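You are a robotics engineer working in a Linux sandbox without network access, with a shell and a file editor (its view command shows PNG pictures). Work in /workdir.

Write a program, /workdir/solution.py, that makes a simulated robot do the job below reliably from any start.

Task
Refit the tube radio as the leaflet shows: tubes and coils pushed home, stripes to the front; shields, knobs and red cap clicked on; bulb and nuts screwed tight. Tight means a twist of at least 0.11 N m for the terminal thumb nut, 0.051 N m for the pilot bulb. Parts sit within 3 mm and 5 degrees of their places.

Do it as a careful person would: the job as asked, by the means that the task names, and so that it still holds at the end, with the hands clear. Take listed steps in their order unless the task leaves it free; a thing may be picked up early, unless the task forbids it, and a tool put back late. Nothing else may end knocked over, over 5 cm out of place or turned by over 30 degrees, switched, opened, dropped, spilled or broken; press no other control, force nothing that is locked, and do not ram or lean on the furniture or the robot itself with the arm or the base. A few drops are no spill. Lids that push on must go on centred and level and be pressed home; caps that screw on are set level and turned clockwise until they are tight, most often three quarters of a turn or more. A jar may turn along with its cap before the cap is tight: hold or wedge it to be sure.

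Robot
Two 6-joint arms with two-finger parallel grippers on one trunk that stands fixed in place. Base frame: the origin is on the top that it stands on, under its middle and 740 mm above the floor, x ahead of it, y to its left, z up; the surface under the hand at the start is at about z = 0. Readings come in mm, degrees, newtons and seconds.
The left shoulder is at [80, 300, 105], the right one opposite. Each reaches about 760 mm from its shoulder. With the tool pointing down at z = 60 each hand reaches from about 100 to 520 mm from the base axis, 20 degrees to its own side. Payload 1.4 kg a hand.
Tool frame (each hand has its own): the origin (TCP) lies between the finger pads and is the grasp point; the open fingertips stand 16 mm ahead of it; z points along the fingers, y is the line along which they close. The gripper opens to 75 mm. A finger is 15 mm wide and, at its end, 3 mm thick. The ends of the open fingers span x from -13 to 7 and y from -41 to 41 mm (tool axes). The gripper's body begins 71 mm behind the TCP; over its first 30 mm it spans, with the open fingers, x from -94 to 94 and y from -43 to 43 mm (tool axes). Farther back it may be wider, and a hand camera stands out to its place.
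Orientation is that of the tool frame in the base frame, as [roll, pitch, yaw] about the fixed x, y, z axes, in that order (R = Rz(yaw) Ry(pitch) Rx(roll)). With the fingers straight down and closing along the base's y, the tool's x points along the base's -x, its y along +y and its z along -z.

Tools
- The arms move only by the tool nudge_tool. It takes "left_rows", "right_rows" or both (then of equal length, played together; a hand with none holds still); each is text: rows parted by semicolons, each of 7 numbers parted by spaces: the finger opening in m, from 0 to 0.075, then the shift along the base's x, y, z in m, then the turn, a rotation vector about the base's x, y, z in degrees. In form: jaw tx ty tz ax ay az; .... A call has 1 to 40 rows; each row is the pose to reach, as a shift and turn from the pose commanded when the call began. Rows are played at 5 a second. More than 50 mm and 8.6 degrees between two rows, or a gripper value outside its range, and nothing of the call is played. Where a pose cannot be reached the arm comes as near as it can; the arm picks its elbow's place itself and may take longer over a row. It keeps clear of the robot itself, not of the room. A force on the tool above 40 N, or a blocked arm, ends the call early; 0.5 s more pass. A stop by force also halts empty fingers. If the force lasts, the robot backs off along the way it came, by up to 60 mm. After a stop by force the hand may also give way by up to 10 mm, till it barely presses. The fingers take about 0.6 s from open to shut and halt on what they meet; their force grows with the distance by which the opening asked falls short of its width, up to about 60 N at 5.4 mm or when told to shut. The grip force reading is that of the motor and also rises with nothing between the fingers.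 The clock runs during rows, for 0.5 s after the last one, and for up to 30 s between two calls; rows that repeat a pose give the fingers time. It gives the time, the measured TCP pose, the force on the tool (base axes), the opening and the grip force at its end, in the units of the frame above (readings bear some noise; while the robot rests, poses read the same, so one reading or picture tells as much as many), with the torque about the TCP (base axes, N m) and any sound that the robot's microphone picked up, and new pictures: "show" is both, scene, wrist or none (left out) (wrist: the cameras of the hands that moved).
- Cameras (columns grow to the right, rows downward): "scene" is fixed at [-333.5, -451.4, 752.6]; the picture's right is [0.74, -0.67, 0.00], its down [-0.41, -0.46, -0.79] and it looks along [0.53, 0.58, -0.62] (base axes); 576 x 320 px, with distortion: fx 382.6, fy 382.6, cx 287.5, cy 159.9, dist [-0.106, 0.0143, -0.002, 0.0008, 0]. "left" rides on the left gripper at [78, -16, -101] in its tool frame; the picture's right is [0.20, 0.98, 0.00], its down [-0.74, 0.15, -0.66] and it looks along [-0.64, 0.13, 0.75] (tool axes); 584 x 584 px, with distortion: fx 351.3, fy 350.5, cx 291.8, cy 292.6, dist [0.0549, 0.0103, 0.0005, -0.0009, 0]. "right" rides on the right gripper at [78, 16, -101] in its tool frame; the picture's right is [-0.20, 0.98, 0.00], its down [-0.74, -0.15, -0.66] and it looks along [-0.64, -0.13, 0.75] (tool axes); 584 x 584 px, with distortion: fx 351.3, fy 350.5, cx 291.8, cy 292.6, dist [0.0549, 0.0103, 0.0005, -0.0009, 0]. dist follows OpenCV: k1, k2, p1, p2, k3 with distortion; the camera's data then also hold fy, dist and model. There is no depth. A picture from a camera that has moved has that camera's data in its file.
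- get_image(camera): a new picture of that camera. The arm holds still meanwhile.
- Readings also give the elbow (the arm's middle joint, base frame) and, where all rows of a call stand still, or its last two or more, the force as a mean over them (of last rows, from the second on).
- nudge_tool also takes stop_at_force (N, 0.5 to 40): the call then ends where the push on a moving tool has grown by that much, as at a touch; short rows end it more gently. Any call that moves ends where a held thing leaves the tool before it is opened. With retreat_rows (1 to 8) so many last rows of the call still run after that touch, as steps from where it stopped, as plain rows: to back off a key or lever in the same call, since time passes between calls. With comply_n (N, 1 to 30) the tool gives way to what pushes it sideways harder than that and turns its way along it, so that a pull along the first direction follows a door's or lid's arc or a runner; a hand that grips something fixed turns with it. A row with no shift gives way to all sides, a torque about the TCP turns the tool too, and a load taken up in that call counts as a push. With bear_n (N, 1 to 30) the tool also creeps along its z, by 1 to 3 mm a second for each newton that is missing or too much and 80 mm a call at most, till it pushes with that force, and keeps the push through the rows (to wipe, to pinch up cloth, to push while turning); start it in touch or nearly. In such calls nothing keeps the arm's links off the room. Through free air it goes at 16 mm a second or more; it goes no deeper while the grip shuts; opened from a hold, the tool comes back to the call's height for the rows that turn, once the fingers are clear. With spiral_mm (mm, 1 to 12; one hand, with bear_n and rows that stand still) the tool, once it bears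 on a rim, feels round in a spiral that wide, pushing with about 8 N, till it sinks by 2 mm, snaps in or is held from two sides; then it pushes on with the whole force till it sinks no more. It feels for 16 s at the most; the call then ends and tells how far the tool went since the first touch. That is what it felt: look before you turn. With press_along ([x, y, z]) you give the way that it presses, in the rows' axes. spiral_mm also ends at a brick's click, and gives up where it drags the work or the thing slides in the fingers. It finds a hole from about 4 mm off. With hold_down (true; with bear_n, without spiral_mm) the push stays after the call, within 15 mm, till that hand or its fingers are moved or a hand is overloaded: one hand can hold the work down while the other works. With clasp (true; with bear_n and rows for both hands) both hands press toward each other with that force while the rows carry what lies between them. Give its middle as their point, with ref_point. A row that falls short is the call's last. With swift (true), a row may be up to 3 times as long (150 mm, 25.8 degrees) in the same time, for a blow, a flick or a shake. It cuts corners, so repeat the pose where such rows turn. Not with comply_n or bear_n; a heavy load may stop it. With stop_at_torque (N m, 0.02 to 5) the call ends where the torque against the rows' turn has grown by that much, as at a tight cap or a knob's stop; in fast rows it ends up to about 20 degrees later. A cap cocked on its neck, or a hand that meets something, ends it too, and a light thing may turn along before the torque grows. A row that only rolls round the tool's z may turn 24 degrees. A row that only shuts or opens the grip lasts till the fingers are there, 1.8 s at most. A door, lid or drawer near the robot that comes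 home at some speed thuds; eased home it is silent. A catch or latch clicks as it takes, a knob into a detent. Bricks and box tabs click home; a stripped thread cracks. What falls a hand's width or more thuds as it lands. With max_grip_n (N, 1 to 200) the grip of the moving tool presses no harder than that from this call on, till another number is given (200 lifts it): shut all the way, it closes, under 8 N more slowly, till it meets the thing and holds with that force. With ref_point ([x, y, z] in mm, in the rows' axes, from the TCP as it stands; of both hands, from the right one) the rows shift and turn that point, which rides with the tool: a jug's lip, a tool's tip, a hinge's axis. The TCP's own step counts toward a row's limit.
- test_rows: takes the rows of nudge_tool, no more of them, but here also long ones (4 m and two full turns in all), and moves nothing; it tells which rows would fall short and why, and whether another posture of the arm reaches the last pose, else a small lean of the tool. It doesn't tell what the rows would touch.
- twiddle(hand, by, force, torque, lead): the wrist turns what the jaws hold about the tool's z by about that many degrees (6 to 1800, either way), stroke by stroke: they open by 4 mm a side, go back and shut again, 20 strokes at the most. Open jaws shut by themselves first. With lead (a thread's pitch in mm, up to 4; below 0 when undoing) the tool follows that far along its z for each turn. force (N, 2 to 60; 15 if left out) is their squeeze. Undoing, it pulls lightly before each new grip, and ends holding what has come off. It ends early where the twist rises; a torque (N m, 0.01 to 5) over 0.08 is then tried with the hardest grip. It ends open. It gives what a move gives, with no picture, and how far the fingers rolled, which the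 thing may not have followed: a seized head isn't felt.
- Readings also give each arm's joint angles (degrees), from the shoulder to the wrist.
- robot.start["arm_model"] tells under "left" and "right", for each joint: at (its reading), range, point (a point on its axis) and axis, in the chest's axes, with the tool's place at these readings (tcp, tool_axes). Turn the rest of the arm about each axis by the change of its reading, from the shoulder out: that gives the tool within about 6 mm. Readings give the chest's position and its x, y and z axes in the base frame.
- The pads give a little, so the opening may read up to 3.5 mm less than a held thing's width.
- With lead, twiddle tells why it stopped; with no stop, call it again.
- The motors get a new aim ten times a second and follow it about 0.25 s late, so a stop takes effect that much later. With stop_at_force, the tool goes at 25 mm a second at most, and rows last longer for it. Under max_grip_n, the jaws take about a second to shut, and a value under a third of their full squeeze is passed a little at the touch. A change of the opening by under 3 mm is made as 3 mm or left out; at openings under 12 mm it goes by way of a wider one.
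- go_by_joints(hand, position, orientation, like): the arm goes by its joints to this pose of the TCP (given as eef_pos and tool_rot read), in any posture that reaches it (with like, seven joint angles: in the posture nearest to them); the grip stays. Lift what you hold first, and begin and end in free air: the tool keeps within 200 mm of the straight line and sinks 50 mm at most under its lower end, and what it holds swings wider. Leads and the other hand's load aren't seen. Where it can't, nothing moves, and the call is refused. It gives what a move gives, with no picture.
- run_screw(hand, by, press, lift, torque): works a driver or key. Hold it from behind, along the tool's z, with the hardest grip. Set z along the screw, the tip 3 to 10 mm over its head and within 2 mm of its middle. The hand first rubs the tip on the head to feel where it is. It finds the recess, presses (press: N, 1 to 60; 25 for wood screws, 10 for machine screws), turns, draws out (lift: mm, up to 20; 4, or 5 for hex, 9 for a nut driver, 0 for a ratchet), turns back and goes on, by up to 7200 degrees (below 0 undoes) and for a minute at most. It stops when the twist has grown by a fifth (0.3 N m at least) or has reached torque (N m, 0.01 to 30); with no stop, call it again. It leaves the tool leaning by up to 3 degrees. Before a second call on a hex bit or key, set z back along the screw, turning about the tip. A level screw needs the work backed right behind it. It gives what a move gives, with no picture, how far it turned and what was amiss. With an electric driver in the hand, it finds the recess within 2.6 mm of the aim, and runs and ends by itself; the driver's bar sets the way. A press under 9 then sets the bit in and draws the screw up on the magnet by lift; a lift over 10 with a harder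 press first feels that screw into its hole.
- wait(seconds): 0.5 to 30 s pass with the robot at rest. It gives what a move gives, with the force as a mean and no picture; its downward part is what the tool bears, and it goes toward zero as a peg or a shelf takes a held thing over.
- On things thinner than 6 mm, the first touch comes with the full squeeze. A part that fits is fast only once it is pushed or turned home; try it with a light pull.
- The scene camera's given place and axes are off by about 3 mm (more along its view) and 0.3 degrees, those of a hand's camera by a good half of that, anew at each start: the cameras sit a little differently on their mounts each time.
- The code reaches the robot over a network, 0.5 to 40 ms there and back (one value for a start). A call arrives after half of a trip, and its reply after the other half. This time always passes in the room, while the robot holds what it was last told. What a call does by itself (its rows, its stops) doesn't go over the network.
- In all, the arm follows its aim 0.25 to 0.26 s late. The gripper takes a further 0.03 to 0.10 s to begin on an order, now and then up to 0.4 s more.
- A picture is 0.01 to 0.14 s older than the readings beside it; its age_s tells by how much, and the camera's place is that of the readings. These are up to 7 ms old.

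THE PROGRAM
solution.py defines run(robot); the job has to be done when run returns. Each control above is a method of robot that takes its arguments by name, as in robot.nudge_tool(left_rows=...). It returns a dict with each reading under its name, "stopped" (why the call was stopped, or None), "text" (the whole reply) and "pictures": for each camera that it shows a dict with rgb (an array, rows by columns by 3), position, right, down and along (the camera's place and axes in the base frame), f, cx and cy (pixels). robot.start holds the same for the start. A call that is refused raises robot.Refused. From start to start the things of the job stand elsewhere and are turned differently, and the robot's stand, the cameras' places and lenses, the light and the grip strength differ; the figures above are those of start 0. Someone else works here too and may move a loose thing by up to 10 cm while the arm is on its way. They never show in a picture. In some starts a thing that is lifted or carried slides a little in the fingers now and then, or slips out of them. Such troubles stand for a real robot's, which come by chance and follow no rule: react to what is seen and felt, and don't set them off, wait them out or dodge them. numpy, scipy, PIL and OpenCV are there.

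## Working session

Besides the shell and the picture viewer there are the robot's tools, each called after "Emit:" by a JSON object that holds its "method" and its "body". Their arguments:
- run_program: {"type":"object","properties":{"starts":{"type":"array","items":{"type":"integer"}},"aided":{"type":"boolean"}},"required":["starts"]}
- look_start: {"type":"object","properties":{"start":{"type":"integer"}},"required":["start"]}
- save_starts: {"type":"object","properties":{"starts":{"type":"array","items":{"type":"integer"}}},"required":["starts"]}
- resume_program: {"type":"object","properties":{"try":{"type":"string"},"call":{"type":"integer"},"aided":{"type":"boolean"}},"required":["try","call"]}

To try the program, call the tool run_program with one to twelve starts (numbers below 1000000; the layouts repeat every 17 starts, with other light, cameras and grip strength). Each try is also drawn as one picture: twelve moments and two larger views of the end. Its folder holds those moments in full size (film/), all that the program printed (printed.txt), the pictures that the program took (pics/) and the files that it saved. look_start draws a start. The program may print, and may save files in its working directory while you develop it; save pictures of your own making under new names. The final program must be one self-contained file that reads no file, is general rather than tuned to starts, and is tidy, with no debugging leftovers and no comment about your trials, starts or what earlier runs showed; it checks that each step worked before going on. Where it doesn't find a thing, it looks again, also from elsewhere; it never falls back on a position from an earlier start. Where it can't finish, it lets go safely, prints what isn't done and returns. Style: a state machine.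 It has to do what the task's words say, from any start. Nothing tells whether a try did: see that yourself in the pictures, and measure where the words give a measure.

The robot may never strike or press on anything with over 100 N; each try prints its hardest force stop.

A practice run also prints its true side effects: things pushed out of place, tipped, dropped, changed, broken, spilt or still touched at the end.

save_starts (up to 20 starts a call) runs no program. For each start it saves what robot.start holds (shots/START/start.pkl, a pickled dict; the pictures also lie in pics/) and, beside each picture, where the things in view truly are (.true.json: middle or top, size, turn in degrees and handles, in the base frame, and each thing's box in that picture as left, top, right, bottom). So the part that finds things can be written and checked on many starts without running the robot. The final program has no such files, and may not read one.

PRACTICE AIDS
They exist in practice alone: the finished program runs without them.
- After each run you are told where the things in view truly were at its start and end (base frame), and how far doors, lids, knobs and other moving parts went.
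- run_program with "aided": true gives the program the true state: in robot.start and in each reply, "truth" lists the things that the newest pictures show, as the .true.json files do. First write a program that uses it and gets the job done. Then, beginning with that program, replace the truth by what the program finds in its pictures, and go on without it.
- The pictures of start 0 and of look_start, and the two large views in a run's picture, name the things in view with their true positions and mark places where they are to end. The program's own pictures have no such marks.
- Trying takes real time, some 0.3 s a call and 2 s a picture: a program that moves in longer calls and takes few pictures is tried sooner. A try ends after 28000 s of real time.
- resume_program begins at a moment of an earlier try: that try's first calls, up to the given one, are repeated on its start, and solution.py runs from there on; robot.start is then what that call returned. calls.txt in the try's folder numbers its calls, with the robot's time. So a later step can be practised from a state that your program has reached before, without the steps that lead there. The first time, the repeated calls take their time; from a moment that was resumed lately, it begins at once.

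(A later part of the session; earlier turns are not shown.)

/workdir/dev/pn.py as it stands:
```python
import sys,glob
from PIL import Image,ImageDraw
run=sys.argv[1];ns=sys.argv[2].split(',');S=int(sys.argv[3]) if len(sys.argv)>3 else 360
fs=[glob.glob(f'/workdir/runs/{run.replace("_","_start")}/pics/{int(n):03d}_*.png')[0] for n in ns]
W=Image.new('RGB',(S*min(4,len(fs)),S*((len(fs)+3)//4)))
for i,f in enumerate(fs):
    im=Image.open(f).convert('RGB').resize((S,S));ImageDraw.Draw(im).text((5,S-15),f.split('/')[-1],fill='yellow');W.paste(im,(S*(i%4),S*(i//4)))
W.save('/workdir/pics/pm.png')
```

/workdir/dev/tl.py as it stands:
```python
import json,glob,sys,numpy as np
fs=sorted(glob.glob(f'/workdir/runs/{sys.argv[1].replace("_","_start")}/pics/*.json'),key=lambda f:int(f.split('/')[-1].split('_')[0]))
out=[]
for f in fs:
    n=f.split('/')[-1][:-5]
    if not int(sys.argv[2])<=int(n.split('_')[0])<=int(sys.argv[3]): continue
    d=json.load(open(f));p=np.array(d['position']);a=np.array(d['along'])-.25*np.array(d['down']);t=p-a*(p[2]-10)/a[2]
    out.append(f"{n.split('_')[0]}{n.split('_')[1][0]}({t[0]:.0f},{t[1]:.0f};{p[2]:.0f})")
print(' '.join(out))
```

Emit:
{"method": "run_program", "body": {"starts": [185,186,187,188,189,190,191,192,193,194,195,196]}}

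```text
start 185: the program ran to its end; ended at 2410 s after 2896 calls; force stops 0; side effects: none; picture: runs/046_start185/film.png
truly, at the start (base frame, mm): terminal thumb nut middle [529.0, 705.0, 7.0], turned -143.0 degrees; terminal thumb nut middle [244.0, 552.0, 7.0], turned 165.0 degrees; pilot bulb middle [196.0, 47.0, 8.0], turned -169.0 degrees; red bulb cap middle [623.0, -126.0, 14.0], turned -18.0 degrees; small knob middle [276.0, -55.0, 10.0], turned -170.0 degrees; large knob middle [268.0, -130.0, 10.0], turned -152.0 degrees; small knob middle [129.0, 45.0, 10.0], turned -42.0 degrees; red coil middle [415.0, -100.0, 41.0], turned -90.0 degrees; yellow coil middle [409.0, -297.0, 17.0], turned 83.0 degrees; blue coil middle [415.0, -40.0, 41.0], turned -90.0 degrees; slim tube middle [379.0, 567.0, 50.0], turned -87.0 degrees; slim tube middle [383.0, 497.0, 50.0], turned -87.0 degrees; tube shield middle [115.0, -71.0, 20.0], turned 129.0 degrees; tube shield middle [271.0, -244.0, 20.0], turned 67.0 degrees; power tube middle [448.0, 605.0, 62.0], turned -87.0 degrees; power tube middle [454.0, 465.0, 62.0], turned -87.0 degrees
truly, at the end (base frame, mm): terminal thumb nut middle [257.0, 312.0, 63.0], turned 36.0 degrees; terminal thumb nut middle [257.0, 362.0, 63.0], turned -135.0 degrees; red bulb cap middle [257.0, 62.0, 70.0], turned -55.0 degrees; small knob middle [257.0, 252.0, 63.0], turned -170.0 degrees; large knob middle [257.0, 186.0, 63.0], turned -12.0 degrees; small knob middle [257.0, 122.0, 63.0], turned 57.0 degrees; red coil middle [323.0, 350.0, 71.0], turned -91.0 degrees; yellow coil middle [323.0, 210.0, 71.0], turned -89.0 degrees; blue coil middle [323.0, 70.0, 71.0], turned -91.0 degrees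; tube shield middle [323.0, 280.0, 91.0], turned -20.0 degrees; tube shield middle [323.0, 140.0, 91.0], turned -160.0 degrees; power tube middle [392.0, 340.0, 92.0], turned -90.0 degrees; power tube middle [391.0, 265.0, 92.0], turned -90.0 degrees; rectifier tube middle [391.0, 185.0, 94.0], turned -90.0 degrees; tube holder middle [416.0, 534.0, 10.0], turned -87.0 degrees; coil holder middle [415.0, -125.0, 10.0], turned -90.0 degrees
Looking from elsewhere, as there is no free way for the arm.
The radio is refitted.

start 186: the program ran to its end; ended at 1816 s after 1625 calls; force stops 0; side effects: none; picture: runs/046_start186/film.png
truly, at the start (base frame, mm): terminal thumb nut middle [491.0, 299.0, 7.0], turned -99.0 degrees; pilot bulb middle [514.0, -173.0, 8.0], turned 23.0 degrees; red bulb cap middle [481.0, 213.0, 14.0], turned 18.0 degrees; small knob middle [175.0, 74.0, 10.0], turned 83.0 degrees; large knob middle [189.0, -211.0, 10.0], turned 136.0 degrees; small knob middle [562.0, 31.0, 10.0], turned -45.0 degrees; red coil middle [381.0, -62.0, 41.0], turned -82.0 degrees; yellow coil middle [389.0, -121.0, 41.0], turned -82.0 degrees; blue coil middle [373.0, -2.0, 41.0], turned -82.0 degrees; slim tube middle [282.0, 640.0, 50.0], turned -83.0 degrees; tube shield middle [69.0, 120.0, 20.0], turned 158.0 degrees; tube shield middle [229.0, 15.0, 20.0], turned 172.0 degrees; power tube middle [364.0, 544.0, 62.0], turned -83.0 degrees; radio chassis middle [325.0, 260.0, 53.0], turned -90.0 degrees; leaflet middle [619.0, 280.0, 133.0], turned -90.0 degrees; speaker middle [630.0, -300.0, 80.0], turned -102.0 degrees
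truly, at the end (base frame, mm): terminal thumb nut middle [257.0, 362.0, 63.0], turned -180.0 degrees; terminal thumb nut middle [257.0, 412.0, 63.0], turned 141.0 degrees; pilot bulb middle [743.0, -100.0, 7.0], turned -180.0 degrees; red bulb cap middle [481.0, 213.0, 14.0], turned 18.0 degrees; small knob middle [175.0, 74.0, 10.0], turned 83.0 degrees; small knob middle [562.0, 31.0, 10.0], turned -45.0 degrees; yellow coil middle [389.0, -121.0, 41.0], turned -82.0 degrees; slim tube middle [282.0, 640.0, 50.0], turned -83.0 degrees; slim tube middle [291.0, 570.0, 50.0], turned -83.0 degrees; tube shield middle [69.0, 120.0, 20.0], turned 158.0 degrees; tube shield middle [229.0, 15.0, 20.0], turned 172.0 degrees; power tube middle [348.0, 683.0, 62.0], turned -83.0 degrees; power tube middle [364.0, 544.0, 62.0], turned -83.0 degrees; rectifier tube middle [356.0, 613.0, 63.0], turned -83.0 degrees; tube holder middle [321.0, 609.0, 10.0], turned -83.0 degrees; radio chassis middle [325.0, 260.0, 53.0], turned -90.0 degrees
SURVEY: stopped in row 25 (right hand): the arm was blocked (forearm on the other arm); the commanded pose is now the measured one.
Looking from elsewhere, as there is no free way for the arm.
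PICK: the fingers missed the pilot bulb.
The pilot bulb is not where it was.
PICK: the fingers missed the pilot bulb.
The pilot bulb is not where it was.
Looking from elsewhere, as there is no free way for the arm.
SEARCH: the pilot bulb is not to be found.
Looking from elsewhere, as there is no free way for the arm.
SEARCH: the pilot bulb is not to be found.
Not done: pilot bulb, red cap, large knob, small knob, small knob, blue coil, yellow coil, red coil, slim tube, slim tube, tube shield, tube shield, rectifier tube, power tube, power tube.

start 187: the program ran to its end; ended at 1975 s after 2394 calls; force stops 0; side effects: none; picture: runs/046_start187/film.png
truly, at the start (base frame, mm): terminal thumb nut middle [93.0, 448.0, 7.0], turned -171.0 degrees; terminal thumb nut middle [416.0, 471.0, 7.0], turned -54.0 degrees; pilot bulb middle [412.0, -244.0, 8.0], turned -96.0 degrees; red bulb cap middle [462.0, -179.0, 14.0], turned -116.0 degrees; large knob middle [98.0, 82.0, 10.0], turned 169.0 degrees; small knob middle [261.0, -80.0, 10.0], turned 44.0 degrees; red coil middle [360.0, -46.0, 41.0], turned -102.0 degrees; yellow coil middle [347.0, -105.0, 41.0], turned -102.0 degrees; blue coil middle [373.0, 12.0, 41.0], turned -102.0 degrees; slim tube middle [327.0, 654.0, 50.0], turned -65.0 degrees; slim tube middle [357.0, 591.0, 50.0], turned -65.0 degrees; tube shield middle [472.0, -14.0, 20.0], turned 95.0 degrees; tube shield middle [159.0, -67.0, 20.0], turned -108.0 degrees; power tube middle [376.0, 716.0, 62.0], turned -65.0 degrees; power tube middle [435.0, 589.0, 62.0], turned -65.0 degrees; rectifier tube middle [405.0, 653.0, 63.0], turned -65.0 degrees
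truly, at the end (base frame, mm): terminal thumb nut middle [257.0, 412.0, 63.0], turned 120.0 degrees; terminal thumb nut middle [257.0, 362.0, 63.0], turned -164.0 degrees; small knob middle [257.0, 172.0, 63.0], turned -164.0 degrees; large knob middle [257.0, 236.0, 63.0], turned -132.0 degrees; small knob middle [257.0, 302.0, 63.0], turned -176.0 degrees; red coil middle [323.0, 400.0, 71.0], turned -91.0 degrees; yellow coil middle [323.0, 260.0, 71.0], turned -90.0 degrees; blue coil middle [323.0, 120.0, 71.0], turned -89.0 degrees; tube shield middle [323.0, 330.0, 91.0], turned 111.0 degrees; tube shield middle [323.0, 190.0, 91.0], turned 160.0 degrees; power tube middle [392.0, 315.0, 92.0], turned -90.0 degrees; power tube middle [392.0, 390.0, 92.0], turned -90.0 degrees; rectifier tube middle [392.0, 235.0, 94.0], turned -90.0 degrees; tube holder middle [374.0, 638.0, 10.0], turned -65.0 degrees; radio chassis middle [325.0, 260.0, 53.0], turned -90.0 degrees; coil holder middle [355.0, -71.0, 10.0], turned -102.0 degrees
The radio is refitted.

start 188: the program ran to its end; ended at 2239 s after 2643 calls; force stops 1, the hardest at 40 N; side effects: none; picture: runs/046_start188/film.png
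truly, at the start (base frame, mm): terminal thumb nut middle [542.0, 453.0, 7.0], turned 67.0 degrees; red bulb cap middle [344.0, -388.0, 14.0], turned 7.0 degrees; small knob middle [282.0, -182.0, 10.0], turned 164.0 degrees; red coil middle [359.0, -177.0, 41.0], turned -91.0 degrees; yellow coil middle [480.0, -286.0, 17.0], turned -89.0 degrees; blue coil middle [360.0, -117.0, 41.0], turned -91.0 degrees; slim tube middle [279.0, 474.0, 50.0], turned -97.0 degrees; slim tube middle [270.0, 405.0, 50.0], turned -97.0 degrees; tube shield middle [99.0, -10.0, 20.0], turned 110.0 degrees; tube shield middle [104.0, 129.0, 20.0], turned -37.0 degrees; power tube middle [352.0, 501.0, 62.0], turned -97.0 degrees; power tube middle [336.0, 362.0, 62.0], turned -97.0 degrees; rectifier tube middle [344.0, 431.0, 63.0], turned -97.0 degrees; tube holder middle [309.0, 435.0, 10.0], turned -97.0 degrees; coil holder middle [359.0, -202.0, 10.0], turned -91.0 degrees; speaker middle [580.0, -450.0, 80.0], turned -102.0 degrees
truly, at the end (base frame, mm): red bulb cap middle [207.0, -38.0, 70.0], turned -120.0 degrees; small knob middle [207.0, 22.0, 63.0], turned 170.0 degrees; large knob middle [207.0, 86.0, 63.0], turned -114.0 degrees; small knob middle [207.0, 152.0, 63.0], turned 94.0 degrees; red coil middle [273.0, 250.0, 71.0], turned -91.0 degrees; yellow coil middle [273.0, 110.0, 71.0], turned -91.0 degrees; slim tube middle [273.0, 180.0, 80.0], turned -90.0 degrees; tube shield middle [273.0, 40.0, 91.0], turned 180.0 degrees; tube shield middle [273.0, 180.0, 91.0], turned 169.0 degrees; power tube middle [342.0, 240.0, 92.0], turned -90.0 degrees; power tube middle [341.0, 165.0, 92.0], turned -90.0 degrees; rectifier tube middle [342.0, 85.0, 93.0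], turned -90.0 degrees; tube holder middle [309.0, 435.0, 10.0], turned -97.0 degrees; coil holder middle [359.0, -202.0, 10.0], turned -91.0 degrees
PICK: the fingers do not get round the thumb nut.
FASTEN: stopped in row 4 (left hand): the force on the tool passed its limit at 40 N (the readings are from after the stop); the commanded pose is now the measured one.
The radio is refitted.

start 189: the program ran to its end; ended at 2651 s after 2343 calls; force stops 0; side effects: none; picture: runs/046_start189/film.png
truly, at the start (base frame, mm): terminal thumb nut middle [477.0, 236.0, 7.0], turned 56.0 degrees; terminal thumb nut middle [389.0, 397.0, 7.0], turned 157.0 degrees; pilot bulb middle [238.0, -128.0, 8.0], turned 66.0 degrees; small knob middle [486.0, -13.0, 10.0], turned -76.0 degrees; large knob middle [165.0, 292.0, 10.0], turned 95.0 degrees; small knob middle [450.0, -372.0, 10.0], turned -17.0 degrees; red coil middle [415.0, -150.0, 41.0], turned -90.0 degrees; yellow coil middle [492.0, -253.0, 17.0], turned -90.0 degrees; blue coil middle [415.0, -90.0, 41.0], turned -90.0 degrees; slim tube middle [242.0, 449.0, 50.0], turned -79.0 degrees; tube shield middle [303.0, -204.0, 20.0], turned -55.0 degrees; tube shield middle [331.0, -97.0, 20.0], turned 133.0 degrees; power tube middle [317.0, 428.0, 62.0], turned -79.0 degrees; rectifier tube middle [304.0, 496.0, 63.0], turned -79.0 degrees; coil holder middle [415.0, -175.0, 10.0], turned -90.0 degrees; radio chassis middle [325.0, 160.0, 53.0], turned -90.0 degrees
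truly, at the end (base frame, mm): terminal thumb nut middle [257.0, 312.0, 63.0], turned -20.0 degrees; terminal thumb nut middle [257.0, 262.0, 63.0], turned 89.0 degrees; red bulb cap middle [257.0, 12.0, 70.0], turned -111.0 degrees; small knob middle [257.0, 72.0, 63.0], turned -128.0 degrees; large knob middle [165.0, 292.0, 10.0], turned 95.0 degrees; small knob middle [257.0, 202.0, 63.0], turned 70.0 degrees; red coil middle [415.0, -150.0, 41.0], turned -90.0 degrees; blue coil middle [415.0, -90.0, 41.0], turned -90.0 degrees; slim tube middle [228.0, 517.0, 50.0], turned -79.0 degrees; slim tube middle [242.0, 449.0, 50.0], turned -79.0 degrees; tube shield middle [308.0, -78.0, 20.0], turned 44.0 degrees; power tube middle [290.0, 565.0, 62.0], turned -79.0 degrees; power tube middle [317.0, 428.0, 62.0], turned -79.0 degrees; rectifier tube middle [304.0, 496.0, 63.0], turned -79.0 degrees; tube holder middle [269.0, 490.0, 10.0], turned -79.0 degrees; coil holder middle [415.0, -175.0, 10.0], turned -90.0 degrees
The large knob is not where it was.
The large knob is not where it was.
The large knob is not where it was.
PLAN: no hand gets at the large knob.
PLAN: no hand gets at the large knob.
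The large knob is not where it was.
The large knob is not where it was.
The large knob is not where it was.
The large knob is not where it was.
The large knob is not where it was.
Shoving the large knob into the open.
The large knob is not where it was.
Shoving the large knob into the open.
The large knob is not where it was.
Shoving the large knob into the open.
The large knob is not where it was.
The large knob is not where it was.
The large knob is not where it was.
Not done: large knob, blue coil, yellow coil, red coil, slim tube, slim tube, tube shield, tube shield, rectifier tube, power tube, power tube.

start 190: the program ran to its end; ended at 2163 s after 2530 calls; force stops 0; side effects: none; picture: runs/046_start190/film.png
truly, at the start (base frame, mm): terminal thumb nut middle [386.0, 469.0, 7.0], turned -74.0 degrees; terminal thumb nut middle [223.0, 423.0, 7.0], turned -162.0 degrees; pilot bulb middle [209.0, -326.0, 8.0], turned -84.0 degrees; red bulb cap middle [125.0, -34.0, 14.0], turned 8.0 degrees; large knob middle [268.0, -431.0, 10.0], turned -162.0 degrees; small knob middle [272.0, -275.0, 10.0], turned 0.0 degrees; red coil middle [380.0, -327.0, 41.0], turned -93.0 degrees; yellow coil middle [376.0, -387.0, 41.0], turned -93.0 degrees; blue coil middle [383.0, -267.0, 41.0], turned -93.0 degrees; slim tube middle [390.0, 306.0, 50.0], turned -88.0 degrees; slim tube middle [393.0, 236.0, 50.0], turned -88.0 degrees; tube shield middle [529.0, -436.0, 20.0], turned -133.0 degrees; tube shield middle [162.0, -195.0, 20.0], turned 95.0 degrees; power tube middle [459.0, 344.0, 62.0], turned -88.0 degrees; power tube middle [465.0, 204.0, 62.0], turned -88.0 degrees; rectifier tube middle [462.0, 274.0, 63.0], turned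 -88.0 degrees
truly, at the end (base frame, mm): red bulb cap middle [257.0, -188.0, 70.0], turned 135.0 degrees; small knob middle [257.0, -128.0, 63.0], turned 48.0 degrees; large knob middle [257.0, -64.0, 63.0], turned -162.0 degrees; small knob middle [257.0, 2.0, 63.0], turned 6.0 degrees; red coil middle [323.0, 100.0, 71.0], turned -90.0 degrees; yellow coil middle [323.0, -40.0, 71.0], turned -90.0 degrees; blue coil middle [323.0, -180.0, 71.0], turned -91.0 degrees; tube shield middle [323.0, -110.0, 91.0], turned 168.0 degrees; tube shield middle [323.0, 30.0, 91.0], turned -170.0 degrees; power tube middle [391.0, 90.0, 92.0], turned -90.0 degrees; power tube middle [391.0, 15.0, 92.0], turned -90.0 degrees; rectifier tube middle [391.0, -65.0, 93.0], turned -90.0 degrees; coil holder middle [378.0, -352.0, 10.0], turned -93.0 degrees; tube holder middle [427.0, 273.0, 10.0], turned -87.0 degrees
The pilot bulb is not where it was.
PICK: the fingers missed the pilot bulb.
Shoving the pilot bulb into the open.
The radio is refitted.

start 191: the program ran to its end; ended at 2005 s after 2333 calls; force stops 0; side effects: none; picture: runs/046_start191/film.png
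truly, at the start (base frame, mm): terminal thumb nut middle [31.0, 127.0, 7.0], turned 20.0 degrees; terminal thumb nut middle [476.0, 214.0, 7.0], turned -30.0 degrees; pilot bulb middle [227.0, -436.0, 8.0], turned -150.0 degrees; red bulb cap middle [421.0, -600.0, 14.0], turned -2.0 degrees; small knob middle [296.0, -460.0, 10.0], turned 44.0 degrees; large knob middle [476.0, -171.0, 10.0], turned 106.0 degrees; small knob middle [479.0, -533.0, 10.0], turned -151.0 degrees; red coil middle [378.0, -370.0, 41.0], turned -90.0 degrees; yellow coil middle [377.0, -430.0, 41.0], turned -90.0 degrees; blue coil middle [378.0, -310.0, 41.0], turned -90.0 degrees; slim tube middle [319.0, 341.0, 50.0], turned -120.0 degrees; slim tube middle [284.0, 281.0, 50.0], turned -120.0 degrees; tube shield middle [481.0, -282.0, 20.0], turned 96.0 degrees; tube shield middle [189.0, -363.0, 20.0], turned 41.0 degrees; power tube middle [397.0, 336.0, 62.0], turned -120.0 degrees; power tube middle [326.0, 215.0, 62.0], turned -120.0 degrees
truly, at the end (base frame, mm): terminal thumb nut middle [257.0, 62.0, 63.0], turned 122.0 degrees; terminal thumb nut middle [257.0, 112.0, 63.0], turned 150.0 degrees; red bulb cap middle [257.0, -188.0, 70.0], turned 60.0 degrees; small knob middle [257.0, 2.0, 63.0], turned 24.0 degrees; large knob middle [257.0, -64.0, 63.0], turned 167.0 degrees; small knob middle [257.0, -128.0, 63.0], turned 170.0 degrees; red coil middle [323.0, 100.0, 71.0], turned -90.0 degrees; yellow coil middle [323.0, -40.0, 71.0], turned -90.0 degrees; blue coil middle [323.0, -180.0, 71.0], turned -91.0 degrees; tube shield middle [323.0, -110.0, 91.0], turned 177.0 degrees; tube shield middle [323.0, 30.0, 91.0], turned -180.0 degrees; power tube middle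 [392.0, 90.0, 92.0], turned -90.0 degrees; power tube middle [392.0, 14.0, 92.0], turned -90.0 degrees; rectifier tube middle [391.0, -65.0, 94.0], turned -90.0 degrees; coil holder middle [377.0, -395.0, 10.0], turned -90.0 degrees; tube holder middle [332.0, 294.0, 10.0], turned -120.0 degrees
The radio is refitted.

start 192: the program ran to its end; ended at 2131 s after 2503 calls; force stops 0; side effects: none; picture: runs/046_start192/film.png
truly, at the start (base frame, mm): terminal thumb nut middle [469.0, 424.0, 7.0], turned -109.0 degrees; terminal thumb nut middle [460.0, 318.0, 7.0], turned 124.0 degrees; red bulb cap middle [155.0, -35.0, 14.0], turned -33.0 degrees; small knob middle [420.0, -255.0, 10.0], turned -84.0 degrees; large knob middle [114.0, -108.0, 10.0], turned 9.0 degrees; small knob middle [254.0, -236.0, 10.0], turned -92.0 degrees; red coil middle [436.0, -40.0, 41.0], turned -75.0 degrees; yellow coil middle [451.0, -98.0, 41.0], turned -75.0 degrees; slim tube middle [299.0, 601.0, 50.0], turned -58.0 degrees; slim tube middle [336.0, 541.0, 50.0], turned -58.0 degrees; tube shield middle [485.0, 185.0, 20.0], turned -85.0 degrees; tube shield middle [284.0, -130.0, 20.0], turned 83.0 degrees; power tube middle [341.0, 667.0, 62.0], turned -58.0 degrees; power tube middle [414.0, 548.0, 62.0], turned -58.0 degrees; rectifier tube middle [377.0, 608.0, 63.0], turned -58.0 degrees; radio chassis middle [325.0, 260.0, 53.0], turned -90.0 degrees
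truly, at the end (base frame, mm): terminal thumb nut middle [257.0, 412.0, 63.0], turned -19.0 degrees; terminal thumb nut middle [257.0, 362.0, 63.0], turned 104.0 degrees; red bulb cap middle [257.0, 112.0, 70.0], turned 168.0 degrees; small knob middle [257.0, 172.0, 63.0], turned -13.0 degrees; large knob middle [257.0, 236.0, 63.0], turned -9.0 degrees; small knob middle [257.0, 302.0, 63.0], turned 48.0 degrees; red coil middle [323.0, 400.0, 71.0], turned -91.0 degrees; yellow coil middle [323.0, 260.0, 71.0], turned -91.0 degrees; blue coil middle [323.0, 120.0, 71.0], turned -90.0 degrees; tube shield middle [323.0, 190.0, 91.0], turned 160.0 degrees; tube shield middle [323.0, 330.0, 91.0], turned 70.0 degrees; power tube middle [391.0, 390.0, 92.0], turned -90.0 degrees; power tube middle [391.0, 315.0, 92.0], turned -90.0 degrees; rectifier tube middle [392.0, 235.0, 93.0], turned -90.0 degrees; tube holder middle [348.0, 589.0, 10.0], turned -58.0 degrees; radio chassis middle [325.0, 260.0, 53.0], turned -90.0 degrees
The large knob is not where it was.
The radio is refitted.

start 193: the program ran to its end; ended at 2454 s after 2884 calls; force stops 0; side effects: none; picture: runs/046_start193/film.png
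truly, at the start (base frame, mm): terminal thumb nut middle [125.0, -2.0, 7.0], turned 57.0 degrees; terminal thumb nut middle [105.0, -86.0, 7.0], turned -3.0 degrees; red bulb cap middle [313.0, -588.0, 14.0], turned 89.0 degrees; small knob middle [262.0, -463.0, 10.0], turned -3.0 degrees; small knob middle [596.0, -543.0, 10.0], turned -163.0 degrees; red coil middle [415.0, -550.0, 41.0], turned -90.0 degrees; yellow coil middle [415.0, -610.0, 41.0], turned -90.0 degrees; blue coil middle [415.0, -490.0, 41.0], turned -90.0 degrees; slim tube middle [339.0, 130.0, 50.0], turned -84.0 degrees; slim tube middle [347.0, 61.0, 50.0], turned -84.0 degrees; tube shield middle [149.0, -736.0, 20.0], turned 153.0 degrees; tube shield middle [373.0, -789.0, 20.0], turned 68.0 degrees; power tube middle [405.0, 173.0, 62.0], turned -84.0 degrees; power tube middle [420.0, 33.0, 62.0], turned -84.0 degrees; rectifier tube middle [413.0, 103.0, 63.0], turned -84.0 degrees; tube holder middle [378.0, 99.0, 10.0], turned -84.0 degrees
truly, at the end (base frame, mm): terminal thumb nut middle [257.0, -138.0, 63.0], turned 58.0 degrees; terminal thumb nut middle [257.0, -88.0, 63.0], turned 28.0 degrees; red bulb cap middle [257.0, -388.0, 70.0], turned -162.0 degrees; small knob middle [257.0, -328.0, 63.0], turned 137.0 degrees; large knob middle [257.0, -264.0, 63.0], turned -91.0 degrees; small knob middle [257.0, -198.0, 63.0], turned -33.0 degrees; red coil middle [323.0, -100.0, 71.0], turned -90.0 degrees; yellow coil middle [323.0, -240.0, 71.0], turned -91.0 degrees; blue coil middle [323.0, -380.0, 71.0], turned -90.0 degrees; tube shield middle [323.0, -170.0, 91.0], turned -158.0 degrees; tube shield middle [323.0, -310.0, 91.0], turned -130.0 degrees; power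 tube middle [392.0, -110.0, 92.0], turned -90.0 degrees; power tube middle [392.0, -184.0, 92.0], turned -90.0 degrees; rectifier tube middle [392.0, -265.0, 94.0], turned -90.0 degrees; radio chassis middle [325.0, -240.0, 53.0], turned -90.0 degrees; coil holder middle [415.0, -575.0, 10.0], turned -90.0 degrees
Looking from elsewhere, as there is no free way for the arm.
PICK: stopped in row 4 (right hand): the held thing left the tool; the commanded pose is now the measured one.
The tube shield is not where it was.
Looking from elsewhere, as there is no free way for the arm.
Looking from elsewhere, as there is no free way for the arm.
Looking from elsewhere, as there is no free way for the arm.
Looking from elsewhere, as the arm fell short of its goal.
PICK: the fingers do not get round the tube shield.
The radio is refitted.

start 194: the program ran to its end; ended at 2114 s after 2446 calls; force stops 0; side effects: none; picture: runs/046_start194/film.png
truly, at the start (base frame, mm): terminal thumb nut middle [228.0, 301.0, 7.0], turned 7.0 degrees; terminal thumb nut middle [147.0, 119.0, 7.0], turned -71.0 degrees; pilot bulb middle [346.0, -472.0, 8.0], turned -62.0 degrees; red bulb cap middle [475.0, -138.0, 14.0], turned 12.0 degrees; small knob middle [290.0, -473.0, 10.0], turned -33.0 degrees; large knob middle [171.0, -376.0, 10.0], turned 62.0 degrees; small knob middle [315.0, -557.0, 10.0], turned 170.0 degrees; red coil middle [465.0, -349.0, 41.0], turned -103.0 degrees; yellow coil middle [452.0, -408.0, 41.0], turned -103.0 degrees; blue coil middle [479.0, -291.0, 41.0], turned -103.0 degrees; slim tube middle [302.0, 311.0, 50.0], turned -91.0 degrees; slim tube middle [301.0, 241.0, 50.0], turned -91.0 degrees; tube shield middle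 [168.0, -503.0, 20.0], turned 128.0 degrees; tube shield middle [144.0, -123.0, 20.0], turned 79.0 degrees; power tube middle [373.0, 346.0, 62.0], turned -91.0 degrees; power tube middle [371.0, 206.0, 62.0], turned -91.0 degrees
truly, at the end (base frame, mm): terminal thumb nut middle [257.0, 62.0, 63.0], turned -117.0 degrees; terminal thumb nut middle [257.0, 112.0, 63.0], turned -110.0 degrees; red bulb cap middle [257.0, -188.0, 70.0], turned -123.0 degrees; small knob middle [257.0, -128.0, 63.0], turned -33.0 degrees; large knob middle [257.0, -64.0, 63.0], turned -168.0 degrees; small knob middle [257.0, 2.0, 63.0], turned 171.0 degrees; red coil middle [323.0, 100.0, 71.0], turned -89.0 degrees; yellow coil middle [323.0, -40.0, 71.0], turned -90.0 degrees; blue coil middle [323.0, -180.0, 71.0], turned -91.0 degrees; tube shield middle [323.0, -110.0, 91.0], turned 178.0 degrees; tube shield middle [323.0, 30.0, 91.0], turned 163.0 degrees; power tube middle [391.0, 90.0, 92.0], turned -90.0 degrees; power tube middle [391.0, 15.0, 92.0], turned -90.0 degrees; rectifier tube middle [392.0, -65.0, 94.0], turned -90.0 degrees; tube holder middle [337.0, 276.0, 10.0], turned -91.0 degrees; coil holder middle [460.0, -374.0, 10.0], turned -103.0 degrees
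The radio is refitted.

start 195: the program ran to its end; ended at 2114 s after 2432 calls; force stops 0; side effects: none; picture: runs/046_start195/film.png
truly, at the start (base frame, mm): terminal thumb nut middle [478.0, 248.0, 7.0], turned 165.0 degrees; terminal thumb nut middle [515.0, 435.0, 7.0], turned -120.0 degrees; red bulb cap middle [229.0, -175.0, 14.0], turned -43.0 degrees; small knob middle [426.0, -227.0, 10.0], turned 178.0 degrees; large knob middle [293.0, -412.0, 10.0], turned -77.0 degrees; small knob middle [498.0, -224.0, 10.0], turned 19.0 degrees; red coil middle [324.0, -160.0, 41.0], turned -74.0 degrees; yellow coil middle [340.0, -217.0, 41.0], turned -74.0 degrees; blue coil middle [307.0, -102.0, 41.0], turned -74.0 degrees; slim tube middle [310.0, 513.0, 50.0], turned -95.0 degrees; slim tube middle [304.0, 443.0, 50.0], turned -95.0 degrees; tube shield middle [121.0, -133.0, 20.0], turned 17.0 degrees; tube shield middle [475.0, -102.0, 20.0], turned 86.0 degrees; power tube middle [383.0, 541.0, 62.0], turned -95.0 degrees; power tube middle [370.0, 402.0, 62.0], turned -95.0 degrees; rectifier tube middle [377.0, 471.0, 63.0], turned -95.0 degrees
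truly, at the end (base frame, mm): terminal thumb nut middle [257.0, 312.0, 63.0], turned -104.0 degrees; terminal thumb nut middle [257.0, 262.0, 63.0], turned -57.0 degrees; red bulb cap middle [257.0, 12.0, 70.0], turned -170.0 degrees; small knob middle [257.0, 202.0, 63.0], turned -171.0 degrees; large knob middle [257.0, 136.0, 63.0], turned -8.0 degrees; small knob middle [257.0, 72.0, 63.0], turned 39.0 degrees; red coil middle [323.0, 300.0, 71.0], turned -91.0 degrees; yellow coil middle [323.0, 160.0, 71.0], turned -89.0 degrees; blue coil middle [323.0, 20.0, 71.0], turned -90.0 degrees; tube shield middle [323.0, 90.0, 91.0], turned 20.0 degrees; tube shield middle [323.0, 230.0, 91.0], turned -100.0 degrees; power tube middle [392.0, 290.0, 92.0], turned -90.0 degrees; power tube middle [391.0, 215.0, 92.0], turned -90.0 degrees; rectifier tube middle [392.0, 135.0, 93.0], turned -90.0 degrees; tube holder middle [342.0, 475.0, 10.0], turned -95.0 degrees; coil holder middle [330.0, -184.0, 10.0], turned -74.0 degrees
PICK: the thumb nut does not show under the hand.
The thumb nut is not where it was.
The radio is refitted.

start 196: the program ran to its end; ended at 2184 s after 2549 calls; force stops 0; side effects: none; picture: runs/046_start196/film.png
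truly, at the start (base frame, mm): terminal thumb nut middle [478.0, 251.0, 7.0], turned -2.0 degrees; terminal thumb nut middle [97.0, 452.0, 7.0], turned 172.0 degrees; red bulb cap middle [112.0, -82.0, 14.0], turned -133.0 degrees; large knob middle [267.0, -135.0, 10.0], turned 57.0 degrees; small knob middle [228.0, -52.0, 10.0], turned 35.0 degrees; red coil middle [404.0, -55.0, 41.0], turned -89.0 degrees; blue coil middle [404.0, 5.0, 41.0], turned -89.0 degrees; slim tube middle [241.0, 634.0, 50.0], turned -81.0 degrees; slim tube middle [252.0, 565.0, 50.0], turned -81.0 degrees; tube shield middle [143.0, 35.0, 20.0], turned -28.0 degrees; tube shield middle [379.0, -269.0, 20.0], turned 30.0 degrees; power tube middle [305.0, 679.0, 62.0], turned -81.0 degrees; power tube middle [327.0, 541.0, 62.0], turned -81.0 degrees; rectifier tube middle [316.0, 610.0, 63.0], turned -81.0 degrees; radio chassis middle [325.0, 260.0, 53.0], turned -90.0 degrees; leaflet middle [610.0, 336.0, 133.0], turned -88.0 degrees
truly, at the end (base frame, mm): terminal thumb nut middle [257.0, 412.0, 63.0], turned -90.0 degrees; terminal thumb nut middle [257.0, 362.0, 63.0], turned 138.0 degrees; red bulb cap middle [257.0, 112.0, 70.0], turned -86.0 degrees; small knob middle [257.0, 172.0, 63.0], turned 141.0 degrees; large knob middle [257.0, 236.0, 63.0], turned 167.0 degrees; small knob middle [257.0, 302.0, 63.0], turned 34.0 degrees; red coil middle [323.0, 400.0, 71.0], turned -90.0 degrees; blue coil middle [323.0, 120.0, 71.0], turned -90.0 degrees; tube shield middle [323.0, 330.0, 91.0], turned -50.0 degrees; power tube middle [391.0, 390.0, 92.0], turned -90.0 degrees; power tube middle [391.0, 315.0, 92.0], turned -90.0 degrees; tube holder middle [281.0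, 605.0, 10.0], turned -81.0 degrees; radio chassis middle [325.0, 260.0, 53.0], turned -90.0 degrees; coil holder middle [405.0, -80.0, 10.0], turned -89.0 degrees; speaker middle [630.0, -300.0, 80.0], turned -102.0 degrees
Looking from elsewhere, as there is no free way for the arm.
Looking from elsewhere, as there is no free way for the arm.
The thumb nut is not where it was.
The radio is refitted.
```

```bash
cd /workdir/dev; python tl.py 046_186 0 330; echo; python tl.py 046_186 640 1150; echo; grep -n -i "block\|stop" ../runs/046_start186/calls.txt | head
```

```text
000l(425,302;232) 000s(860,730;719) 000r(427,-301;231) 018l(389,479;290) 024l(426,210;292) 029l(264,-16;291) 038r(392,-477;292) 043r(426,-207;290) 049r(262,12;290) 058l(320,193;298) 064l(332,174;284) 069l(376,289;196) 075l(368,233;229) 080l(307,383;269) 086l(332,350;280) 092l(365,321;245) 097l(357,167;242) 103l(340,329;284) 108l(309,151;260) 114l(330,309;282) 120l(350,197;262) 129r(324,210;308) 141r(332,259;244) 146r(311,285;229) 152r(365,349;258) 157r(346,283;270) 163r(324,281;308) 168r(335,194;298) 174r(338,380;270) 183r(355,171;271) 189r(324,290;200) 194r(345,182;299) 200r(395,184;190) 209l(413,26;279) 218r(530,-188;332) 224r(578,-402;283) 229r(268,-556;197) 235r(299,-325;269) 240r(244,-165;286) 249l(126,-57;290) 254l(430,-26;331) 259l(539,165;330) 265l(570,382;306) 270l(452,584;334) 275l(272,715;337) 280l(102,514;295) 286l(252,439;294) 291l(310,287;292) 296l(261,124;286) 302l(108,64;294) 307l(357,604;250) 312l(331,580;267) 321r(393,-88;245) 326r(426,-143;222)

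647l(253,401;172) 659l(243,413;202) 664l(490,298;153) 669l(492,296;212) 676l(492,288;149) 691l(499,272;115) 699l(491,283;139) 704l(271,366;208) 708l(267,365;204) 746l(250,354;174) 765l(250,354;175) 785l(249,354;175) 798l(250,354;174) 812l(251,354;174) 825l(251,354;174) 839l(251,353;172) 855l(252,353;172) 869l(252,352;170) 882l(252,352;169) 901l(253,352;170) 915l(252,352;170) 927l(239,364;200) 935r(505,-189;176) 940r(509,-176;192) 947r(515,-177;93) 961r(455,-197;56) 978l(507,-164;134) 986r(509,-183;216) 991r(501,-180;276) 996r(512,-187;287) 1004l(663,-88;138) 1012r(657,-114;287) 1020r(689,-99;65) 1043r(595,-144;29) 1056r(659,-106;253) 1061r(663,-108;266) 1066r(474,-240;250) 1074l(482,9;243) 1083r(274,-121;252) 1088r(505,-367;251) 1093r(276,-340;252) 1098r(353,-176;227) 1106l(706,122;289) 1111l(452,73;250) 1117l(696,185;282) 1125r(236,-288;252) 1133l(134,23;253) 1138l(45,-118;254) 1143l(423,28;286)
```

View /workdir/runs/046_start186/film.png

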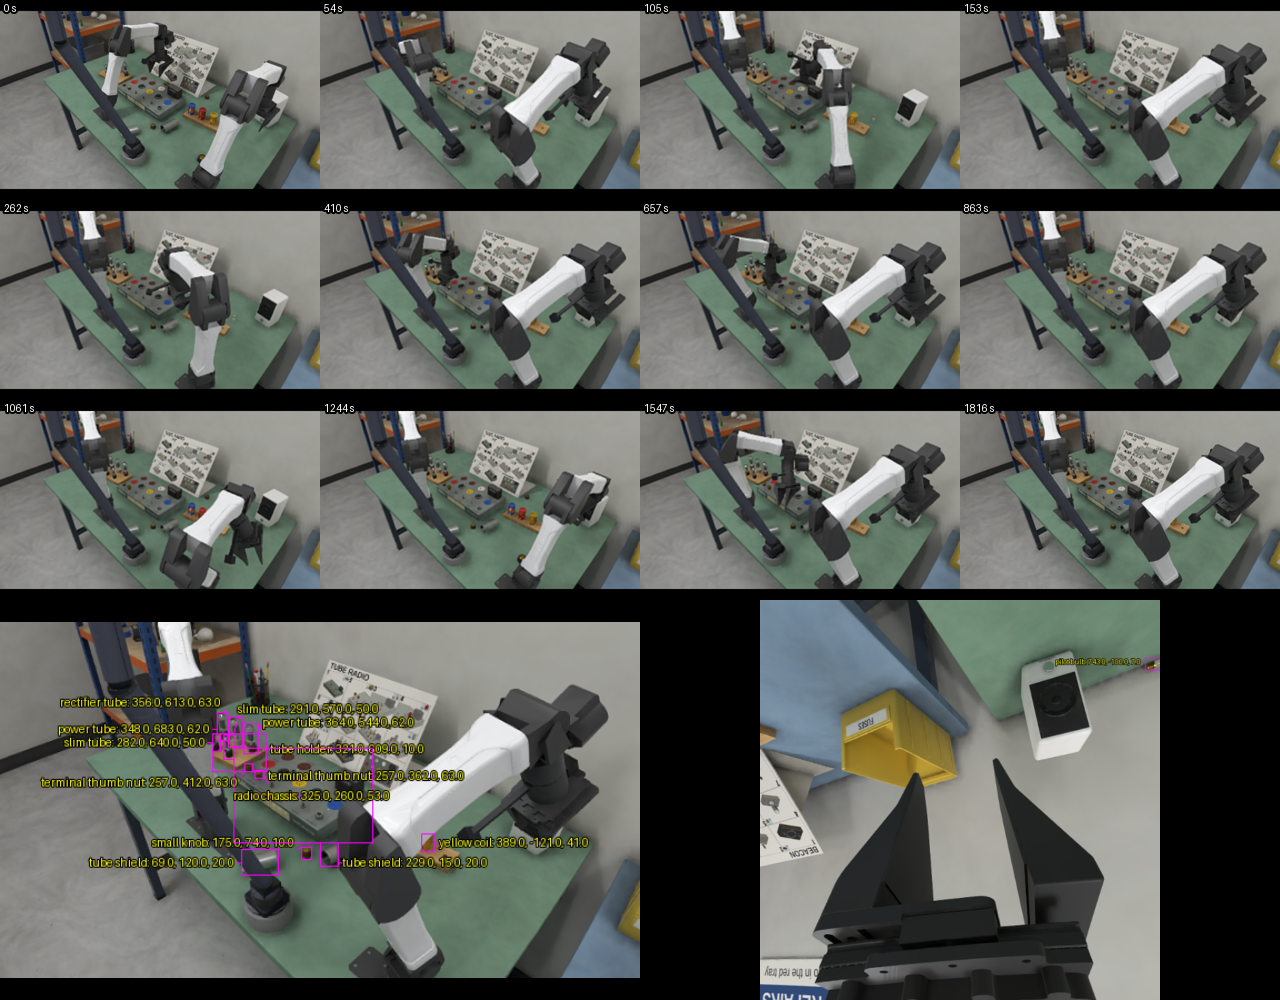

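```bash
cd /workdir/dev; python pn.py 046_186 940,947,961,978,1004,1020,1043,1056 400; sed -n '125,143p;945,985p' ../runs/046_start186/calls.txt | tr '\n' ';'
```

```text
125 90.9 s nudge_tool;126 91.0 s test_rows;127 91.7 s nudge_tool;128 91.8 s test_rows;129 91.9 s test_rows;130 94.0 s nudge_tool;131 94.0 s test_rows;132 94.8 s nudge_tool;133 94.9 s test_rows;134 95.0 s test_rows;135 99.5 s nudge_tool;136 99.5 s test_rows;137 100.3 s nudge_tool;138 100.4 s test_rows;139 100.4 s test_rows;140 102.2 s nudge_tool;141 102.2 s test_rows;142 102.9 s nudge_tool;143 103.0 s test_rows;945 886.3 s nudge_tool;946 888.9 s test_rows;947 888.9 s test_rows;948 892.5 s nudge_tool;949 892.5 s test_rows;950 892.5 s test_rows;951 898.3 s nudge_tool;952 898.3 s test_rows;953 899.0 s nudge_tool;954 899.2 s test_rows;955 899.2 s test_rows;956 904.9 s nudge_tool;957 905.0 s test_rows;958 905.0 s test_rows;959 908.1 s nudge_tool;960 908.2 s test_rows;961 908.9 s nudge_tool;962 910.6 s test_rows;963 910.6 s test_rows;964 910.8 s test_rows;965 910.8 s test_rows;966 915.8 s nudge_tool;967 915.8 s test_rows;968 916.5 s nudge_tool;969 916.6 s test_rows;970 916.6 s test_rows;971 918.6 s nudge_tool;972 918.6 s test_rows;973 918.6 s test_rows;974 920.6 s nudge_tool;975 920.6 s test_rows;976 920.6 s test_rows;977 922.6 s nudge_tool;978 922.6 s test_rows;979 922.6 s test_rows;980 924.6 s nudge_tool;981 924.6 s test_rows;982 924.6 s test_rows;983 926.6 s nudge_tool;984 926.6 s test_rows;985 926.6 s test_rows;
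```

View /workdir/pics/pm.png

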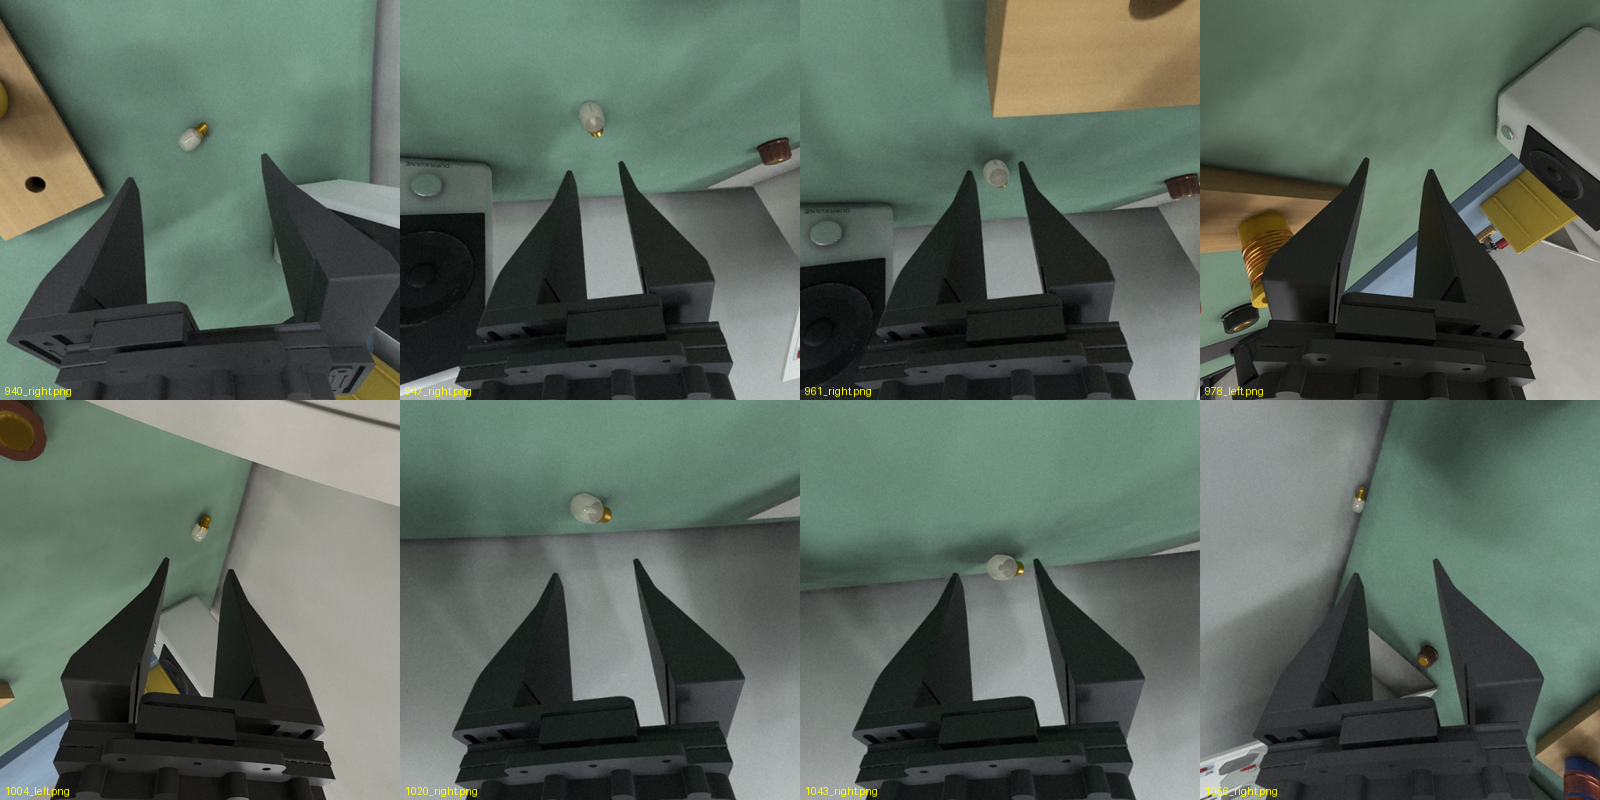

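```bash
cd /workdir/dev; python tl.py 046_189 200 420; echo; python tl.py 046_189 1150 2400; python - <<'E'
L=[l.split() for l in open('/workdir/runs/046_start186/calls.txt')][100:230]
t=0
print(' '.join(f"{l[0]}{l[3][0]}{float(l[1])-float(p[1]):.1f}" for p,l in zip(L,L[1:]) if l[3][0]=='n'))
E
```

```text
200r(462,-162;342) 206r(432,-405;335) 211r(284,-627;264) 217r(-63,-452;282) 226l(223,-296;340) 231l(169,-103;303) 237l(34,-17;306) 242l(369,-17;297) 248l(519,168;344) 253l(558,410;343) 258l(481,636;344) 263l(305,799;351) 269l(101,611;306) 274l(261,519;301) 279l(312,348;294) 288r(216,172;304) 293r(62,124;301) 302l(337,540;259) 307l(302,480;264) 316r(449,-163;273) 321r(438,-199;254) 330l(488,230;172) 335l(468,226;200) 343l(481,229;160) 358l(478,212;126) 366l(477,222;150) 371l(286,309;201) 375l(282,309;195) 414l(259,319;189)

1183r(427,407;118) 1189r(240,68;205) 1206r(248,33;162) 1226r(242,60;201) 1232r(454,-367;140) 1237r(449,-368;212) 1244r(477,-376;94) 1252r(418,-361;61) 1260r(469,-373;93) 1265r(287,340;153) 1269r(285,322;146) 1306r(284,313;141) 1350r(287,332;152) 1355r(493,-13;176) 1360r(485,-18;216) 1371l(493,-65;109) 1379l(472,2;70) 1387l(486,-45;99) 1392l(181,-42;153) 1396l(186,-33;147) 1429l(188,-29;143) 1463l(182,-41;152) 1471r(138,322;128) 1476r(177,282;230) 1481r(174,286;286) 1486r(175,286;287) 1491r(172,284;282) 1496r(17,374;284) 1501r(30,320;280) 1506r(45,311;263) 1511r(36,306;304) 1516r(36,306;304) 1522r(29,292;302) 1527r(46,296;216) 1532r(37,294;264) 1537r(37,294;264) 1542r(29,305;280) 1547r(46,304;187) 1552r(36,298;305) 1557r(52,316;192) 1566r(38,296;308) 1571r(52,310;192) 1576r(38,299;322) 1581r(38,299;322) 1587r(33,303;322) 1592r(169,284;280) 1597r(170,290;247) 1602r(138,302;176) 1607r(121,310;198) 1612r(121,310;198) 1617r(27,328;231) 1622r(178,282;256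) 1627r(37,262;291) 1632r(56,378;247) 1641l(-112,227;263) 1646l(210,201;248) 1651l(-116,323;258) 1656l(231,338;237) 1661l(-113,132;261) 1667l(-111,390;253) 1675r(207,140;258) 1683l(400,480;238) 1691r(395,47;282) 1696r(462,-161;342) 1701r(439,-398;344) 1706r(320,-585;329) 1714l(221,-294;339) 1719l(171,-102;303) 1724l(37,-18;304) 1730l(363,-14;302) 1735l(514,167;344) 1740l(580,408;314) 1745l(478,635;345) 1750l(307,799;351) 1755l(100,610;307) 1760l(261,520;302) 1765l(314,348;296) 1770l(233,181;298) 1778r(66,124;304) 1786l(338,540;259) 1791l(305,480;256) 1799r(445,-166;271) 1804r(438,-199;254) 1812l(-94,296;250) 1821r(178,284;257) 1826r(40,288;264) 1831r(29,310;280) 1836r(49,320;192) 1841r(33,306;308) 1846r(33,306;308) 1854l(197,335;243) 1863r(43,293;266) 1868r(49,360;280) 1873r(35,358;271) 1878r(54,393;178) 1883r(35,360;272) 1888r(35,360;272) 1896l(47,457;187) 1901l(19,446;221) 1906l(-5,447;241) 1914r(-2,235;246) 1919r(186,283;255) 1924r(172,291;246) 1930r(145,298;172) 1938r(140,466;85) 1955r(187,212;172) 1960r(176,208;226) 1965r(176,213;293) 1970r(175,210;300) 1978l(28,443;238) 1986r(190,326;128) 1991r(170,290;269) 1999r(135,526;101) 2019r(207,292;142) 2027l(203,272;221) 2036r(197,269;297) 2041r(191,265;301) 2049l(27,443;237) 2054l(-83,273;248) 2062r(178,281;256) 2067r(41,295;254) 2072r(57,359;293) 2077r(42,232;254) 2085l(78,454;251) 2091l(-77,373;244) 2096l(-107,211;262) 2101l(-67,440;244) 2106l(259,338;235) 2111l(-64,500;248) 2119r(393,50;279) 2124r(458,-171;336) 2129r(429,-407;337) 2135r(319,-585;328) 2143l(223,-294;340) 2148l(170,-101;304) 2153l(35,-16;306) 2158l(366,-12;299) 2163l(517,167;342) 2168l(585,411;318) 2173l(481,637;345) 2178l(307,798;350) 2183l(99,609;306) 2188l(262,519;303) 2193l(314,347;295) 2201r(213,170;301) 2206r(65,126;301) 2214l(337,540;258) 2219l(305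,478;256) 2227r(433,-162;246) 2232r(430,-187;253) 2240l(-94,294;248) 2249r(175,284;255) 2254r(38,284;354) 2259r(171,302;174) 2264r(167,288;258) 2269r(170,277;236) 2274r(166,295;222) 2282r(137,481;98) 2305l(201,266;184) 2310l(198,290;222) 2318r(193,288;292) 2323r(193,288;292) 2331l(27,440;238) 2336l(-83,276;251) 2345r(176,285;258) 2350r(39,286;354) 2355r(43,359;299) 2363l(92,439;240) 2371r(44,231;252) 2376r(30,299;227) 2381r(45,292;212) 2386r(37,290;262) 2391r(37,290;262) 2396r(38,377;242)
103n0.7 106n5.1 108n0.7 111n2.5 114n3.3 116n0.8 125n5.3 127n0.7 130n2.1 132n0.8 135n4.5 137n0.8 140n1.8 142n0.7 145n1.7 147n0.8 150n1.8 152n0.7 155n2.1 157n0.8 160n6.1 163n2.1 165n0.7 168n3.8 170n0.8 173n5.1 175n0.7 178n3.8 180n0.8 183n4.9 186n4.5 188n0.8 191n4.5 194n2.8 196n0.7 199n4.3 201n0.8 204n2.9 206n0.8 209n2.5 211n0.7 214n2.1 216n0.8 219n2.3 222n4.3 224n0.7 227n2.6 229n0.8
```

```bash
cd /workdir/dev; python pn.py 046_189 1471,1476,1481,1501,1930,1938,1999,2282 400; grep -B12 -A3 "^MOVE large" ../runs/033_start104/log.txt | cut -c1-200; grep -m1 stock ../runs/033_start104/log.txt
```

```text
   push 3 [-0.2 0.6 -1. 0.2 -0.2] [-0.6 -1.2 0.6] snap
   push 1 [-0.4 0.7 -0.6 0.2 -0.1] [-0.4 1.3 1.8] snap
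 CHECK  1154.4 real 1412 cpu 85
  gauge 129 -0.2 T[0. 0. 0.5] y-120/-90 t0/0
DONE 4 red cap 1155 True T[0. 0. 0.5] y-120/-90 t0/0
 CHOOSE s14 1155.2 real 1413 cpu 85
 INSPECT  1155.2 real 1413 cpu 85
   look [149.8 268.3 10.1] (130, 'right', '[-59. -89.9 181.9]')
   look [149.8 268.3 10.1] (131, 'left', '[-63. 85.7 181.7]')
  stock +larkno82 -larkno81 missing []
  insp 131 0.81 (0.82, '[-0.1 0.2 0.]', 'T[0.3 -0.6 -0.1] y95/-90 t0/0')
 PLAN s15 1168.7 real 1424 cpu 87
MOVE large knob 1169 cost 32.5 left pitch -24 [149.7 268.6 10.1] -> [242. 112. 53.] True wider 0 cpu 0.5
 PICK  1168.7 real 1426 cpu 88
  refit 132 [0.7 0.2 -0.1 0. 0. 0.] 0.73 False T[-0.4 -0.8 0.] y95/-90 t0/0
  refit 133 [0.1 -0.1 0.1 0. 0. 0.] 0.66 False T[-0.5 -0.7 -0.1] y95/-90 t0/0
  stock +thunut83 +larkno81 +pilbul81 +smakno79 +redcap73 +powtub70 +redcoi70 +blucoi69 +slitub66 +slitub66 +yelcoi65 +powtub65 +rectub60 +smakno58 +tubshi56 +tubshi55 +thunut51 missing []
```

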